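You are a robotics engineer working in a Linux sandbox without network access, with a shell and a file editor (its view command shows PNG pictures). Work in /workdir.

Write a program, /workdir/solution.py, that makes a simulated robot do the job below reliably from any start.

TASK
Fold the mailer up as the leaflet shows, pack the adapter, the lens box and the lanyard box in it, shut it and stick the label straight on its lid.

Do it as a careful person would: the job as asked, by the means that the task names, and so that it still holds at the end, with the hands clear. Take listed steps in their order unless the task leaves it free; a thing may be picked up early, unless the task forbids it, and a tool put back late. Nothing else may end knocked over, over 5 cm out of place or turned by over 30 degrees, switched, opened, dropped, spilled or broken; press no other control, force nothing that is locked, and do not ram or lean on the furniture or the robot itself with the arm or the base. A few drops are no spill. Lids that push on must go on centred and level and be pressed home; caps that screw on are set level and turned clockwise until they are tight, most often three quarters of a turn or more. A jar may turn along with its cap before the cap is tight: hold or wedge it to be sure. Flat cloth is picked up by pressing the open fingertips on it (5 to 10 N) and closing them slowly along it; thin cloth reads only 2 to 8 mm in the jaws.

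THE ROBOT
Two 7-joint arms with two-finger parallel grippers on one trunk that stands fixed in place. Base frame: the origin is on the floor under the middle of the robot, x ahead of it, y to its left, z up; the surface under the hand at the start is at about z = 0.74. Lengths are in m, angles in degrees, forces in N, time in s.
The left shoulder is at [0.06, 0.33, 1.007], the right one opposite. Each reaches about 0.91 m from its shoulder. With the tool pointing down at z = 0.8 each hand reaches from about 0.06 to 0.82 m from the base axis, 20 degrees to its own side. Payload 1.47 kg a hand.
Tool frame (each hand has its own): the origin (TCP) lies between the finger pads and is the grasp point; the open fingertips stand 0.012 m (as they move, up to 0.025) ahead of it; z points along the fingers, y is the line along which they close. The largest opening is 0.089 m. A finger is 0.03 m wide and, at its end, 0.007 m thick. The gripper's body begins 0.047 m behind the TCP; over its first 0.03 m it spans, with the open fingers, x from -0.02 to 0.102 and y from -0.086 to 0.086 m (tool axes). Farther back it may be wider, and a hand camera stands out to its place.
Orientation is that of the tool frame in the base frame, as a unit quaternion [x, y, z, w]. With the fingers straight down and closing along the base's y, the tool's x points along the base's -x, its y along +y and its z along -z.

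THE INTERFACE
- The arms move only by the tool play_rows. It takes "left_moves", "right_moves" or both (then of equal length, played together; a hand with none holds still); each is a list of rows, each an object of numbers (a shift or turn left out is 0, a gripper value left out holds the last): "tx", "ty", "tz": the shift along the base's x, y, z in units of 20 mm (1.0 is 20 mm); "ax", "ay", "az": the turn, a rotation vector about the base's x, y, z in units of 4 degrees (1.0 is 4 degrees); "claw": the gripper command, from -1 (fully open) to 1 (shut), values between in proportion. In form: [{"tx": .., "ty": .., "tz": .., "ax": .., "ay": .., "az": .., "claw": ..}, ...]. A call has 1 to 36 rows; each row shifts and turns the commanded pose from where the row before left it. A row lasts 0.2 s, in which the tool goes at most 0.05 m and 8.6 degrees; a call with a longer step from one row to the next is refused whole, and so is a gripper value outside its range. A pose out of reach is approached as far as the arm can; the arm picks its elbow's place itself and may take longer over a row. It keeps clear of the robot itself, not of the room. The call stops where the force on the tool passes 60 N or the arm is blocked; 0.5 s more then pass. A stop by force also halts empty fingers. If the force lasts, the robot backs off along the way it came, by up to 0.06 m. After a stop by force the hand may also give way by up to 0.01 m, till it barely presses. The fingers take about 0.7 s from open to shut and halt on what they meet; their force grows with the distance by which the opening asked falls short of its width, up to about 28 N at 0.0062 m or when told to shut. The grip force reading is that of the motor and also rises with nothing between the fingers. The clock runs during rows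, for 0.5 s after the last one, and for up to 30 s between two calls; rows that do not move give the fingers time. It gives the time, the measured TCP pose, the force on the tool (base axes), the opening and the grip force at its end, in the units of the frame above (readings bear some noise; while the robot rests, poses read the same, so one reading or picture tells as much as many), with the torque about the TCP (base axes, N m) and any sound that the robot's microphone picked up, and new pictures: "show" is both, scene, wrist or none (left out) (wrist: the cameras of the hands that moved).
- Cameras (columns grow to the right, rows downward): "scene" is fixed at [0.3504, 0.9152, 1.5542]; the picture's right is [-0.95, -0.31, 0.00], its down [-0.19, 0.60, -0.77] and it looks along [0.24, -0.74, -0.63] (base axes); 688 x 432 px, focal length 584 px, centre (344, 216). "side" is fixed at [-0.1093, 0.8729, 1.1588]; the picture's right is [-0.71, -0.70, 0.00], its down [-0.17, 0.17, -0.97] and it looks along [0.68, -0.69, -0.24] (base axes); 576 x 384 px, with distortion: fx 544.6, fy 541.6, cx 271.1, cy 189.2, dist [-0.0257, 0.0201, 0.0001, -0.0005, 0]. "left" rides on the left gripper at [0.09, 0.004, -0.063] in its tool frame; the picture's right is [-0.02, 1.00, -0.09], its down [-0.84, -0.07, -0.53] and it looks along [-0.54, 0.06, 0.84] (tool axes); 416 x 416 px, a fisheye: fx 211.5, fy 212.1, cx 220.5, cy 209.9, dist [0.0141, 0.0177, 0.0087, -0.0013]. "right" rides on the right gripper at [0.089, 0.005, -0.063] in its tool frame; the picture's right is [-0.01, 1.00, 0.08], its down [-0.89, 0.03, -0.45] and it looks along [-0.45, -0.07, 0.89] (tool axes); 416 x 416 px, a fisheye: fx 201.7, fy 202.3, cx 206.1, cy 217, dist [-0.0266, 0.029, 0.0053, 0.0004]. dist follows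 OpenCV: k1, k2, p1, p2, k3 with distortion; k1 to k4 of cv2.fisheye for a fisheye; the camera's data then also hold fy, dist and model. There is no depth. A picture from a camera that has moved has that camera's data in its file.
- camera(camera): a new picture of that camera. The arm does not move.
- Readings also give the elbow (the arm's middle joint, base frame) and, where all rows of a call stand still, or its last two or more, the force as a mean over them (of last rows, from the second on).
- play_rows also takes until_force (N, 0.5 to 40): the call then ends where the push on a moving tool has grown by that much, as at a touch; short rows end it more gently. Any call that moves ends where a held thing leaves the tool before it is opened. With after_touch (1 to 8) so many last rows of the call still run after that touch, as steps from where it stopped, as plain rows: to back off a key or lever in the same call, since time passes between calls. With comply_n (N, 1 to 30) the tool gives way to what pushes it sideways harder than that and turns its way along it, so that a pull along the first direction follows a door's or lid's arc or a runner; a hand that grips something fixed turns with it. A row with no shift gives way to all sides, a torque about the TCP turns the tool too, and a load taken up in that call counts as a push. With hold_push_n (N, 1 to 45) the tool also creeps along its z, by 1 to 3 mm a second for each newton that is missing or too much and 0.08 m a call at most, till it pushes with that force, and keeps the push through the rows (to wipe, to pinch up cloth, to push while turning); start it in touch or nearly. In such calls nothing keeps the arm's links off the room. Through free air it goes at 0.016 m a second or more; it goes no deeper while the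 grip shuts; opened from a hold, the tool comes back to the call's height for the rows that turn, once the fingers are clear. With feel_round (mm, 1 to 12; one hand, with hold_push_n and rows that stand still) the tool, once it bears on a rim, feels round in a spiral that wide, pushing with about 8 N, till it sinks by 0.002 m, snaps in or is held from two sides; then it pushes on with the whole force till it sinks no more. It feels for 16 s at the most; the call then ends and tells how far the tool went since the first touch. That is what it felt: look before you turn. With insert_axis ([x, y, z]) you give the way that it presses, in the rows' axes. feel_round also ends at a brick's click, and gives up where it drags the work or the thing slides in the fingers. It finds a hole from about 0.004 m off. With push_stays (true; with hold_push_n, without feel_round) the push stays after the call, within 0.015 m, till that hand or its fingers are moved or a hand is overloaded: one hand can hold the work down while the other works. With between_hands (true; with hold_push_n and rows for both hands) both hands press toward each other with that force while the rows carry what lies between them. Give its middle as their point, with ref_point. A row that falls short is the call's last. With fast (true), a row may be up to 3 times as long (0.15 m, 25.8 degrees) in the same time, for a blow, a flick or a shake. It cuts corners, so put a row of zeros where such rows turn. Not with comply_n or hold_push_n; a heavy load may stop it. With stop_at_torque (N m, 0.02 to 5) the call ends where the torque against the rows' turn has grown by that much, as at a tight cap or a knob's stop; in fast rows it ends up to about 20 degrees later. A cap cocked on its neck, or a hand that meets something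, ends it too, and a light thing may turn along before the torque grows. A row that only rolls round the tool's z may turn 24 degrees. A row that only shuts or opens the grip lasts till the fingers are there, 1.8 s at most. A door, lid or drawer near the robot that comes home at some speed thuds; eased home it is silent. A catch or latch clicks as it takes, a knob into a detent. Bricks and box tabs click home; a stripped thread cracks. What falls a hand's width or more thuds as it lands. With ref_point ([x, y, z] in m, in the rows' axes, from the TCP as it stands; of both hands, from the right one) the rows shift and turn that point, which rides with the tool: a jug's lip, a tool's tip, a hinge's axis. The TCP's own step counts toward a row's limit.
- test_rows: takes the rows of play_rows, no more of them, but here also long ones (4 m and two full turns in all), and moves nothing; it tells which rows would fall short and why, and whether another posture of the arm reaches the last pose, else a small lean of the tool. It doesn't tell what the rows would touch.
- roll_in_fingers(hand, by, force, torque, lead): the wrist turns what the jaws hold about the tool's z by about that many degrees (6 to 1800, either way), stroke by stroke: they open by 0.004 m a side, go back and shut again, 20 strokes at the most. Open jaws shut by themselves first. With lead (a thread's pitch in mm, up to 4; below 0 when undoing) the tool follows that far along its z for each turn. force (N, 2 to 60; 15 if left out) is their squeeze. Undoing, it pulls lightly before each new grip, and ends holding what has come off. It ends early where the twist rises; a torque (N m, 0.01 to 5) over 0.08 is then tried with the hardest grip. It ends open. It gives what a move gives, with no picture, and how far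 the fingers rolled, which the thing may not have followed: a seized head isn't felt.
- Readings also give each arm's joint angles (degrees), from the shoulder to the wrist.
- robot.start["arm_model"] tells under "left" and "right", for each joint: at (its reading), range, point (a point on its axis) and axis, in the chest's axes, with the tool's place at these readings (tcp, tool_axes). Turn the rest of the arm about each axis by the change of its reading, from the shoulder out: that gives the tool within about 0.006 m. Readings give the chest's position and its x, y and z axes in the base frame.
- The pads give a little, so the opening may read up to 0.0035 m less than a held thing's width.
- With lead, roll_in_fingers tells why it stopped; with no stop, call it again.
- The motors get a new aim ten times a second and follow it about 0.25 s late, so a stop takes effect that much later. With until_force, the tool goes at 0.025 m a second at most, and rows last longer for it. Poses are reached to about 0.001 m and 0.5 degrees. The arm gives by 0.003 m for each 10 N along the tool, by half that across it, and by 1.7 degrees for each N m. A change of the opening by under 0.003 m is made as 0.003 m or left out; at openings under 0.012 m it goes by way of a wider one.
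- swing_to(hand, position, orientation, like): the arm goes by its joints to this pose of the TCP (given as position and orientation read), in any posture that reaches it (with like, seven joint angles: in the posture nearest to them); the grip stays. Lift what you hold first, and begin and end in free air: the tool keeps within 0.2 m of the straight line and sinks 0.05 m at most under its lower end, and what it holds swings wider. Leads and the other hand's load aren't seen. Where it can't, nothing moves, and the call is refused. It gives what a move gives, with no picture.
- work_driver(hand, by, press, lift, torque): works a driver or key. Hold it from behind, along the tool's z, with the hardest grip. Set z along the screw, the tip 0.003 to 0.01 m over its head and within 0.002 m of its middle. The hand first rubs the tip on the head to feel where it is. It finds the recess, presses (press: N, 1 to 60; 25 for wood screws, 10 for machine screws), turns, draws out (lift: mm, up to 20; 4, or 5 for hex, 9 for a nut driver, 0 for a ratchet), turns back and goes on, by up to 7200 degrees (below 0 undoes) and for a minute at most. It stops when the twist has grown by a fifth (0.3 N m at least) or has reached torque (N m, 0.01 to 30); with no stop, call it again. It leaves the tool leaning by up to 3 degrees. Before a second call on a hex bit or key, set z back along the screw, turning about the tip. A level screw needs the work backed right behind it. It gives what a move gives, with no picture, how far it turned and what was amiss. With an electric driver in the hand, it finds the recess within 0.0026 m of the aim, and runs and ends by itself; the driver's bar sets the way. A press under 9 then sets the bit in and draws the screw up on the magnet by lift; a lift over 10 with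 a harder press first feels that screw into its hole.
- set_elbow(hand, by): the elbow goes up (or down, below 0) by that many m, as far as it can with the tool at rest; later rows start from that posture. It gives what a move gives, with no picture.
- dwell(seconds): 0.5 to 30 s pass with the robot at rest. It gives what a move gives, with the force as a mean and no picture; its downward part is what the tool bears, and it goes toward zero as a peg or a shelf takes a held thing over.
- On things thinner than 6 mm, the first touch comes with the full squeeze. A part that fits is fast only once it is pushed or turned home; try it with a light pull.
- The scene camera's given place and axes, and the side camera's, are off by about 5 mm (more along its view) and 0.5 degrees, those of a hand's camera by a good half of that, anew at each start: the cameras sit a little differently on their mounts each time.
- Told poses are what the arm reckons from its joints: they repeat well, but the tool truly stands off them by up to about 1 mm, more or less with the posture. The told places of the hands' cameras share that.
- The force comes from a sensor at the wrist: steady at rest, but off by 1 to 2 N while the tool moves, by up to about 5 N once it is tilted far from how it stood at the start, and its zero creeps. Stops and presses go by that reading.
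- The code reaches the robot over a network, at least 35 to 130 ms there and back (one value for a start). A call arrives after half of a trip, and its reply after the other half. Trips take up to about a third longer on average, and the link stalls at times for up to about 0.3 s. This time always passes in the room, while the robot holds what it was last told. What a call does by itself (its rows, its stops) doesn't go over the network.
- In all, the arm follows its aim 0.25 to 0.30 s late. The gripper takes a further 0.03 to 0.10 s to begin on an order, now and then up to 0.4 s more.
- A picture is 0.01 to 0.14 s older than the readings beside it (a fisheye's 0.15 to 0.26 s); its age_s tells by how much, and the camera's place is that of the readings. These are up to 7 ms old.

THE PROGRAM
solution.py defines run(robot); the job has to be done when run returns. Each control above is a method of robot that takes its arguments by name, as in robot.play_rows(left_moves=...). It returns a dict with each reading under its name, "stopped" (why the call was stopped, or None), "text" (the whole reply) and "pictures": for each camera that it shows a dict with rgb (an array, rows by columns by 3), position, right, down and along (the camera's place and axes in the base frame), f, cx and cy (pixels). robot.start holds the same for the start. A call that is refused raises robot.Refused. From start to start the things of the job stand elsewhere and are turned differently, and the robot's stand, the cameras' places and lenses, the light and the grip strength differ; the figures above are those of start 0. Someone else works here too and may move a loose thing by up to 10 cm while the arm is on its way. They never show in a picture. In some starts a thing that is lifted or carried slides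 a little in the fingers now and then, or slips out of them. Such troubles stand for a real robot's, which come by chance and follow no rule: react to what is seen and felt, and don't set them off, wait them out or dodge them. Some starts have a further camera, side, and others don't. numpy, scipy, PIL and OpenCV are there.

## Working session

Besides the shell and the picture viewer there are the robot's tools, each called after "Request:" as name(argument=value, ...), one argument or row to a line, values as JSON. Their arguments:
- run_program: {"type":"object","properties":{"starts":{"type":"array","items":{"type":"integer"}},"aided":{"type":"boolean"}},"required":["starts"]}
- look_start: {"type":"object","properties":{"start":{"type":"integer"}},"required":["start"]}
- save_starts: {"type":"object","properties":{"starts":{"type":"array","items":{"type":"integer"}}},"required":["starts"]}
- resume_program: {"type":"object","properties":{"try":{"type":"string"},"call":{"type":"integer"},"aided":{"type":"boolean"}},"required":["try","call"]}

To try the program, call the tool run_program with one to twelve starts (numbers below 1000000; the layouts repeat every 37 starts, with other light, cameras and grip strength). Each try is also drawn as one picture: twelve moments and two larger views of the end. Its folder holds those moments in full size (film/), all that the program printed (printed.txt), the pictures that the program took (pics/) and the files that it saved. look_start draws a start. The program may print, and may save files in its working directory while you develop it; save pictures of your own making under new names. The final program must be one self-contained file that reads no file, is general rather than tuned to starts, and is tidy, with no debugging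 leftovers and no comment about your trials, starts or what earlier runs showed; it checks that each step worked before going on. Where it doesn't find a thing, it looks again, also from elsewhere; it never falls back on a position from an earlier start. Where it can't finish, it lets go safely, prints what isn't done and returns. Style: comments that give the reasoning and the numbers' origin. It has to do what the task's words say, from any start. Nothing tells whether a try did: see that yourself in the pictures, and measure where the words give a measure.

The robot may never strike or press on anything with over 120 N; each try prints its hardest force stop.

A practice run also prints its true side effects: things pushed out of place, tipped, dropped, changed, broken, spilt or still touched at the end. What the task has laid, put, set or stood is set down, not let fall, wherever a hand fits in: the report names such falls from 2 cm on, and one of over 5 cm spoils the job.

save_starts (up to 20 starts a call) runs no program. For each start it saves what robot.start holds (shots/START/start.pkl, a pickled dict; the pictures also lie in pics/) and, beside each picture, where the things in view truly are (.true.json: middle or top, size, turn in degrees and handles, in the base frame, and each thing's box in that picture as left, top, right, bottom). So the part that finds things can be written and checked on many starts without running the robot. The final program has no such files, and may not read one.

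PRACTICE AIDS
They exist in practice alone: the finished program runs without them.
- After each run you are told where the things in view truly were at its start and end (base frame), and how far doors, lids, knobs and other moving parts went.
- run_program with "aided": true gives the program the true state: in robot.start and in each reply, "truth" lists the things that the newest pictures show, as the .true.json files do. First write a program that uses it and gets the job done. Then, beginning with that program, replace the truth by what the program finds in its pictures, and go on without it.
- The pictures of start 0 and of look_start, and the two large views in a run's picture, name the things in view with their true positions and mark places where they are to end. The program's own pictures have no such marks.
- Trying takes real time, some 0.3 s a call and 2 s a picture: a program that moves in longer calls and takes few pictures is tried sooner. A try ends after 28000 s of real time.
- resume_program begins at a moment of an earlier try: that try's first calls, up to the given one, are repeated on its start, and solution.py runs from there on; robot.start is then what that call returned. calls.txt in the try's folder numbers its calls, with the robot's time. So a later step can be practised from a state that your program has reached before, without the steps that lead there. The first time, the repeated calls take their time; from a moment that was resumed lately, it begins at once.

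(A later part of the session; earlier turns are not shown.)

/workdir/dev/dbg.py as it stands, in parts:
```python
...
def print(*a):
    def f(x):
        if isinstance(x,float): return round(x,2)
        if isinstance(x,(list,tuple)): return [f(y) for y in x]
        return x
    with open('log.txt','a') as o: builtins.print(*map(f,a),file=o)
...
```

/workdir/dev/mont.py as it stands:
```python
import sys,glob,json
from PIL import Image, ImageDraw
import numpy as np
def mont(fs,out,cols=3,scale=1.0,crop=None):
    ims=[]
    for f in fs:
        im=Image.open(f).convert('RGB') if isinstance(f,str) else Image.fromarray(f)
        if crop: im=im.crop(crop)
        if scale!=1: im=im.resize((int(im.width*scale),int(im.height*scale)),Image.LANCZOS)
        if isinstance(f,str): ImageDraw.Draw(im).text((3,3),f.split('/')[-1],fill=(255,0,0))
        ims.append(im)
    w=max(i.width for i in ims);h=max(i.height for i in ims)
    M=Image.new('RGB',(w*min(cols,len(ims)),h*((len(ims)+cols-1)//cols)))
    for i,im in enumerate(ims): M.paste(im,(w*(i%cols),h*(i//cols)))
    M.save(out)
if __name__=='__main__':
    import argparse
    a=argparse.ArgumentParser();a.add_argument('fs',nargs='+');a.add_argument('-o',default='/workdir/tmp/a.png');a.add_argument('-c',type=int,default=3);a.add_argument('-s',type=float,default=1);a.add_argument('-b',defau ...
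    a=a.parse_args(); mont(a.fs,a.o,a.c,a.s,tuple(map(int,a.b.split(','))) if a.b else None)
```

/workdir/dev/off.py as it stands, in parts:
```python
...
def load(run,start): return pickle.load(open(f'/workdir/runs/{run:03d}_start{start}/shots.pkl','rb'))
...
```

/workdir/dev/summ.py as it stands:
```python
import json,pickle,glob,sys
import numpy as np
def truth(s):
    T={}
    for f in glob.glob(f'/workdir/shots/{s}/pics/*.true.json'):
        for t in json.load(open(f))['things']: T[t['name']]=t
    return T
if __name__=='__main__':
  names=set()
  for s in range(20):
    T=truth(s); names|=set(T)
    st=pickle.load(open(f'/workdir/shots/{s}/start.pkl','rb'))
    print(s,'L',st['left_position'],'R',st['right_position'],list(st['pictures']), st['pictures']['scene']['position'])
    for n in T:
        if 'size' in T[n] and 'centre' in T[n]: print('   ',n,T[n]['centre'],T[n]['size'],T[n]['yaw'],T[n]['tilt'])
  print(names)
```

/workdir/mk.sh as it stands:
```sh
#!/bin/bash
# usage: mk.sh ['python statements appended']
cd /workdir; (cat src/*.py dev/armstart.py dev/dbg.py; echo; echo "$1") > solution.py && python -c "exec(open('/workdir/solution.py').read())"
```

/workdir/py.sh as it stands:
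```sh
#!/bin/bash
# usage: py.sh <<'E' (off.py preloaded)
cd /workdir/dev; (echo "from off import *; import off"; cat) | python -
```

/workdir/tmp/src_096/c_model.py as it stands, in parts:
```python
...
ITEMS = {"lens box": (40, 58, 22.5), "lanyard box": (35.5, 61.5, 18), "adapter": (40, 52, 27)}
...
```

```bash
cd /workdir && python -c "
import sys; sys.path.insert(0,'dev')
from mont import mont
import cv2
d='runs/096_start146/pics/'
import os
print(sorted(os.listdir(d))[18:42])
ims=[cv2.imread(d+n)[:,:,::-1] for n in ('168_left.png','182_left.png','197_left.png','249_right.png','263_right.png','281_right.png')]
mont(ims,'tmp/a.png',3)
"; cat runs/096_start146/printed.txt; sed -n '/def sweep_back_ear/,/def fold_wing/p' src/f_job.py
```

```text
['032_right.json', '032_right.png', '037_right.json', '037_right.png', '041_right.json', '041_right.png', '051_right.json', '051_right.png', '054_left.json', '054_left.png', '059_right.json', '059_right.png', '067_right.json', '067_right.png', '077_left.json', '077_left.png', '082_right.json', '082_right.png', '096_right.json', '096_right.png', '103_left.json', '103_left.png', '121_left.json', '121_left.png']
Trying to fold the left side: an ear does not stay in.
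Trying to fold the right side: stopped in row 6 (right hand): the force on the tool passed its limit at 60 N (the readings are from after the stop); the commanded pose is now the measured one.
Trying to pack the lanyard box: the lanyard box is not in the jaws.
The mailer is packed, shut and labelled.
    def sweep_back_ear(self, side, yielding, z=26):
        """The back wall yields by so many degrees under this push, and the finger follows it."""
        def tips(tool, *places, z=z):
            return [self.at(side, (u, v, z), tool) for u, v in places]

        give, behind, back = 40 * cos(self.mailer["back"] - yielding), aim(205, 50, -15), aim(165, 55, -15)
        self.go(side, tips(behind, (146, 0), (146, 92), z=z + 26) + tips(behind, (124, 92)))
        self.go(side, tips(behind, (122, 35), (114, 22)) + tips(back, (95, 15), (79, 19 + give), (71, 26 + give))
                + [stay(2.4)], stride=18); self.note('back ear', side)
        self.go(side, tips(back, (90, 22), (125, 22)) + [self.at(side, (190, 0, 110), aim(180, 30))])
        self.station(side)

    def fold_ears(self, side):
        """Sweeps each ear in to about 150 degrees."""
        def tips(*places, z=26):
            return [self.at(side, (u, v, z), aim(180, 35)) for u, v in places]

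        self.go(side, tips((130, -88), z=80) + tips((122, -88)))
        self.go(side, tips((122, -35), (114, -21), (95, -16), (79, -18), (73, -25)) + [stay(2.4)], stride=18); self.note('front ear', side)
        self.go(side, tips((125, -22)))
        self.sweep_back_ear(side, 12 if side < 0 else 0)
        ears = [f"{HAND[side]} {end} ear" for end in ("front", "back")]
        self.mailer.update(dict.fromkeys(ears, 85.0))
        view = self.locate(side, "front", "back", "lid")
        self.mailer.update({ear: flap_angle(view, self.mailer, ear) for ear in ears})
        print("ears", [self.mailer[ear] for ear in ears])
        check(min(self.mailer[ear] for ear in ears) > 68, "an ear does not stay in")

    def raise_side(self, side, grip, walls):
        """Tipping the mailer lifts the side wall, so that a finger gets under it."""
        def lifting(u, z, lean, **details):
            tool = aim(180, lean)
            return self.at(side, vec(u, -10, z) - FINGER[0] * tool[:, 0], tool, **details)

        self.go(side, [lifting(245, 120, 53)], [self.tipped(-side, grip._replace(rows=5), 17)])
        self.go(side, [lifting(225, 85, 53, rows=2), lifting(180, 62, 53, rows=3)]); self.note('under', side)
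        self.go(side, [lifting(172, 62, 53, rows=5), lifting(148, 82, 50, rows=2),
                       lifting(90, 102, 40, rows=3), stay(2)],
                [grip._replace(rows=5), self.hands.pushing(HAND[-side], grip, 8 * DOWN)]); self.note('90', side)
        self.go(side, [lifting(160, 95, 35), self.at(side, (200, 0, 125), aim(180, 30))])
        self.mailer.update(zip(walls, (40.0, 0.0, 0.0)))
        self.locate(side, "front", "back", "lid", *walls)
        check(self.mailer[walls[0]] > 20, "the side wall has not come up")

    def hold_back(self, side):
        """Reaches in over the flat ear and under the wing, takes the back wall
        by its end and sets it up. Under 82 degrees its ear is in the side wall's
        way, and over 90 the wing is. Returns the grip."""
        def jaws(angle, back=0.0, opening=0.0, **details):
            tool = turn((1, 0, 0), angle - 90) @ aim(180, 65)
            tip = folded({"back": angle}, "back", 77, HALF_V + 35)
            return self.at(side, tip - back * tool[:, 2], tool, opening, **details)

        now = partial(jaws, self.mailer["back"])
        self.go(side, [self.aside(side)])
        self.travel(side, now(80, 46), 130)
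        self.go(side, [now(0, 46, rows=5), now(), PAUSE, PAUSE, now(push=7 * DOWN, rows=2)]); self.note('on', side)
        self.go(side, [jaws(angle, push=7 * DOWN, rows=2) for angle in arc(self.mailer["back"], 87, 6)]); self.note('upright', side)
        self.mailer["back"] = 87.0
        self.locate(-side, "front", "back", "lid", HAND[-side] + " outer")
        check(self.mailer["back"] > 81, "the back wall does not come upright")
        if self.mailer[HAND[-side] + " outer"] < 30:  # the ear sticks out, and its corner holds that wall down
            self.sweep_back_ear(-side, 0, 38)
            self.locate(-side, HAND[-side] + " outer")
        return jaws(87)

    def roll_side(self, side, walls):
        """The inner pad leads the wall's end over the ears and down inside;
        the jaws squeeze the double wall and drag its tab into the base's slot,
        and a press from above clicks it home.
        A wall that has sprung out again is curled, and the outer pad brings it up."""
        def astride(u, z, opening, lean=0, pad=INWARD, **details):
            return self.at(side, (u, -6, z), aim(-90, lean) @ turn((0, 1, 0), -8), opening, pad=pad, **details)

        if self.mailer[walls[1]] + self.mailer[walls[2]] < 45:
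            under = np.clip(self.mailer[walls[0]] - 12, 14, 30)
            over = [astride(HALF_U + 135, 66, 56), astride(HALF_U + 132, 120 * sin(under), 56),
                    astride(HALF_U + 110 * cos(under), 120 * sin(under), 56)]
            over += [astride(u, z, 56) for u, z in ((175, 74), (140, 95), (107, 103), (72, 92))]
            over += [astride(53, 66, 56, -4, rows=3), astride(53, 50, 52, -9, rows=2)]
        else:
            over = [astride(*place, pad=-INWARD, rows=2) for place in (
                (180, 100, 70, 48), (180, 42, 70, 48), (96, 43, 70, 48), (96, 43, 62, 30), (96, 44, 52, 8))]
        clicks = self.clicks_before.setdefault(side, self.hands.clicks)
        self.go(side, [self.at(side, (215, -15, 100), aim(180)), over[0]])
        self.mailer.update(zip(walls, (50.0, 45.0, 55.0)))
        self.go(side, over, stride=18); self.note('45', side)
        view = self.look(side)
        rolled, missed = (cover([view], "card", mailer_shape, {**self.mailer, **dict(zip(walls, angles))})
                          for angles in ((90, 90, 30), (30, 0, 0)))
        print("rolled", rolled - missed)
        check(rolled > missed, "the side wall has not come along")
        # The pads stick once the tab scrapes on the base, so they are low down
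        # before that, and then rise a little to ease it along.
        self.go(side, [astride(57, 30, 46, -14), astride(63, 16, 42, -12, rows=3), PAUSE], stride=12); self.note('low', side)
        self.go(side, [astride(72, 18, 30, -10), astride(87.5, 21, 6, -2), PAUSE], stride=5); self.note('shut', side)
        check(self.hands.opening(HAND[side]) < 12, "the inner wall does not come against the outer one")
        self.go(side, [astride(87.5, 3, 6, -2, rows=6), PAUSE], stride=5); self.note('seat', side)
        self.go(side, [astride(87.5, 13, 6, -2, rows=2), astride(76, 16, 30, rows=2), astride(76, 75, 30),
                       astride(88, 75, 0, -8), astride(88, 63, 0, -8, rows=2),
                       astride(88, 62, 0, -8, push=18 * DOWN, rows=4), stay(2),
                       astride(88, 75, 0, -8, rows=3), astride(110, 120, 0)]); self.note('home', side)
        check(self.hands.clicks > clicks, "the side wall's tab has not clicked home")
        self.mailer.update(dict.fromkeys(walls + [f"{HAND[side]} {end} ear" for end in ("front", "back")], 90.0))
        self.go(side, [self.at(side, (190, -20, 140), aim(-120))])
        self.station(side)

    def fold_side(self, side):
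        """Until the first side holds it, the back wall has to be held upright."""
        first, walls = side < 0, [f"{HAND[side]} {part}" for part in ("outer", "top", "inner")]
        self.face(side, *walls)
        grip = self.hold(-side)
        if sum(self.mailer[wall] for wall in walls) < 17:
            self.fold_ears(side)
            self.raise_side(side, grip, walls)
        if not first:
            self.roll_side(side, walls)
            self.release(-side, grip)
            self.go(-side, [self.aside(-side)])
            return
        self.place = self.plan.box_place(self.frame)
        if self.strayed(10):
            self.shift_box(-side, grip)
        else:
            self.release(-side, grip)
        self.locate(side, "front", "back", "lid", *walls)
        grip = self.hold_back(-side)
        self.roll_side(side, walls)
        self.release(-side, grip, 46, 80)

    def fold_wing(self, side):
```

```bash
cd /workdir && cat dev/off.py | head -30; ./py.sh <<'E'
import pickle
sh=pickle.load(open('runs/097_start46/shots.pkl','rb'))
for s in sh:
    if s['stage']==7 and s['hand']=='left':
        print(s['n'],[(n[:3],np.int32(1000*np.array(s['T'][n]['centre'])).tolist(),s['T'][n]['yaw']) for n in ITEMS])
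print([(n,sh[3]['T'][n].get('size')) for n in ITEMS])
E
```

```text
"offline helpers"
import sys,glob,pickle,json,time; sys.path.insert(0,'/workdir/dev')
for f in sorted(glob.glob('/workdir/src/*.py')): exec(compile(open(f).read(),f,'exec'))
exec(open('/workdir/dev/armstart.py').read())
from mont import mont
from summ import truth
np.set_printoptions(precision=1,suppress=True,linewidth=200)
def fake_hands(reply):
    H=Hands.__new__(Hands); H.reply=reply; return H
def mkview(s,mount=None):
    return View(s['picture'],s['hand'],np.zeros(6) if mount is None else mount,fake_hands(s['reply']).balls(s['hand']))
def overlay(view,tint,shape=None,values=None,sc=2):
    im=np.uint8(np.clip(view.colours*190,0,255)); im[view.known==0]//=2
    im=cv2.resize(im,None,fx=sc,fy=sc,interpolation=cv2.INTER_CUBIC)
    m=np.uint8(cv2.resize(view.mask(tint),None,fx=sc,fy=sc)>0.5); im[cv2.morphologyEx(m,cv2.MORPH_GRADIENT,square(2))>0]=(0,255,255)
    if shape:
        n,no,px,g=view.edges(tint,shape(values,view),2)
        for p,gg in zip(px,g): cv2.circle(im,tuple(np.int32((p+0.5)*sc)),1,(0,0,255) if abs(gg)<1.5 else (255,0,0),-1)
    return im
def tv(t,z): return dict(x=1000*t['centre'][0],y=1000*t['centre'][1],z=z,yaw=t['yaw'])
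def err(f,t,period=360): return ("none",) if f.values is None else ( np.array([f.values[k]-t[k] if k!='yaw' else wrap(f.values[k]-t[k],period) for k in t]),round(float(f.match),2))
def load(run,start): return pickle.load(open(f'/workdir/runs/{run:03d}_start{start}/shots.pkl','rb'))
def state(run,start,n): return pickle.load(open(f'/workdir/runs/{run:03d}_start{start}/state{n}.pkl','rb'))
def V(s): return mkview(s,s['mount'].copy())
def show(ims,cols=3): mont(ims,'/workdir/tmp/a.png',cols)
ARMS={h:Arm(ARM_START,h) for h in HANDS}
np.set_printoptions(legacy='1.25')

def getplan(d):
    P=Floorplan.__new__(Floorplan); P.__dict__.update(d['plan']); return PTraceback (most recent call last):
  File "<stdin>", line 3, in <module>
FileNotFoundError: [Errno 2] No such file or directory: 'runs/097_start46/shots.pkl'
```

View /workdir/tmp/a.png

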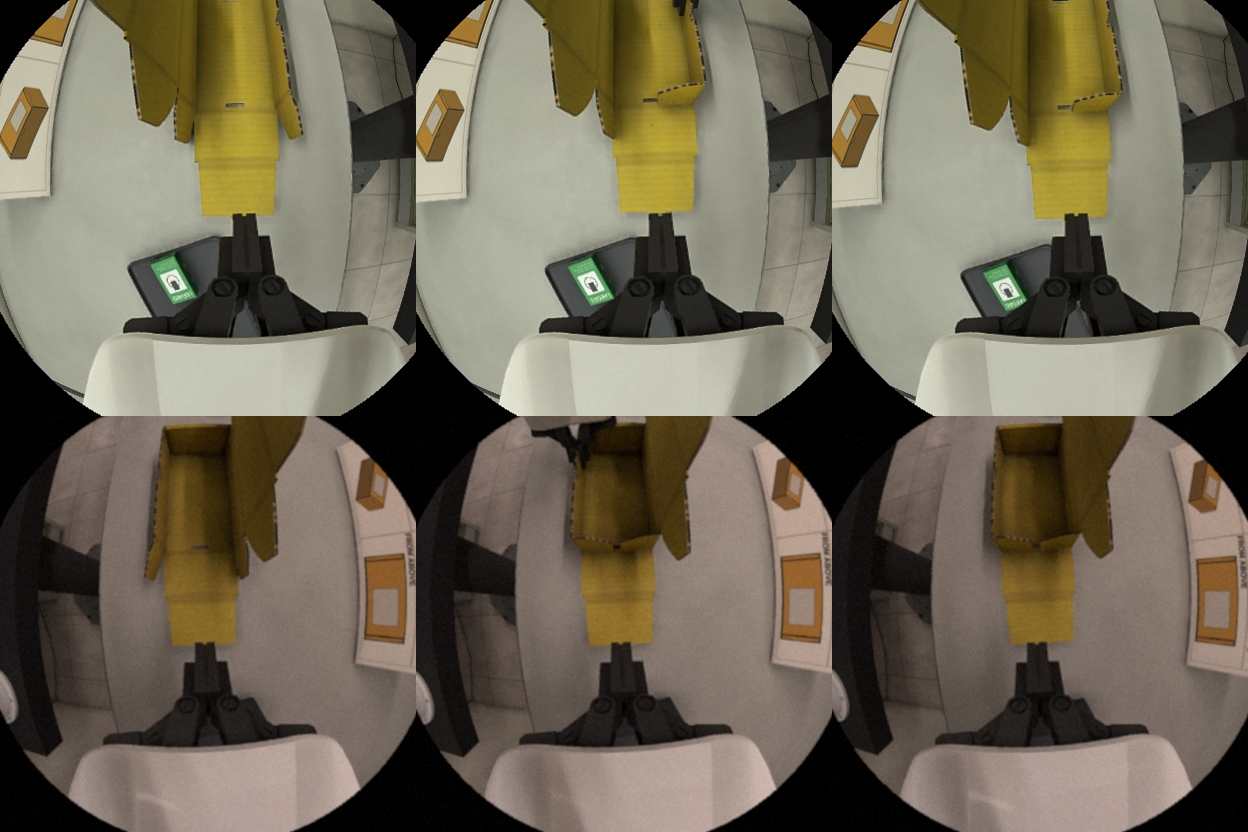

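```bash
cd /workdir && sed -n 260,276p runs/096_start146/calls.txt; ls runs/096_start146/film runs/096_start146; ./py.sh <<'E'
sh=load(97,46)
for s in sh:
    if s['stage']==7 and s['hand']=='left':
        print(s['n'],[(n[:3],np.int32(1000*np.array(s['T'][n]['centre'])).tolist(),s['T'][n]['yaw']) for n in ITEMS])
print([(n,sh[3]['T'][n].get('size')) for n in ITEMS])
E
```

```text
260 536.1 s dwell
261 536.2 s camera
262 539.6 s play_rows
263 541.1 s play_rows
264 543.3 s play_rows
265 549.5 s play_rows
266 550.9 s play_rows
267 554.1 s play_rows
268 555.3 s play_rows
269 557.1 s play_rows
270 559.2 s play_rows
271 564.0 s play_rows
272 565.3 s swing_to
273 566.4 s dwell
274 566.5 s camera
275 569.8 s play_rows
276 570.8 s play_rows
runs/096_start146:
calls.txt
film
film.png
pics
printed.txt
solution.py

runs/096_start146/film:
00_0s.png
01_37s.png
02_74s.png
03_114s.png
04_169s.png
05_249s.png
06_310s.png
07_438s.png
08_605s.png
09_747s.png
10_882s.png
11_1015s.png
239 [('len', [729, 369, 760], -23.0), ('lan', [666, 290, 758], 58.0), ('ada', [626, 218, 762], -56.0)]
243 [('len', [729, 369, 760], -23.0), ('lan', [666, 290, 758], 58.0), ('ada', [626, 218, 762], -56.0)]
258 [('len', [729, 369, 760], -23.0), ('lan', [666, 290, 758], 58.0), ('ada', [646, 194, 762], -56.0)]
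262 [('len', [729, 369, 760], -23.0), ('lan', [666, 290, 758], 58.0), ('ada', [646, 194, 762], -56.0)]
[('lens box', [0.043, 0.062, 0.023]), ('lanyard box', [0.038, 0.065, 0.018]), ('adapter', [0.038, 0.049, 0.026])]
```

```bash
cd /workdir && ./mk.sh && echo ok
```

```text
ok
```

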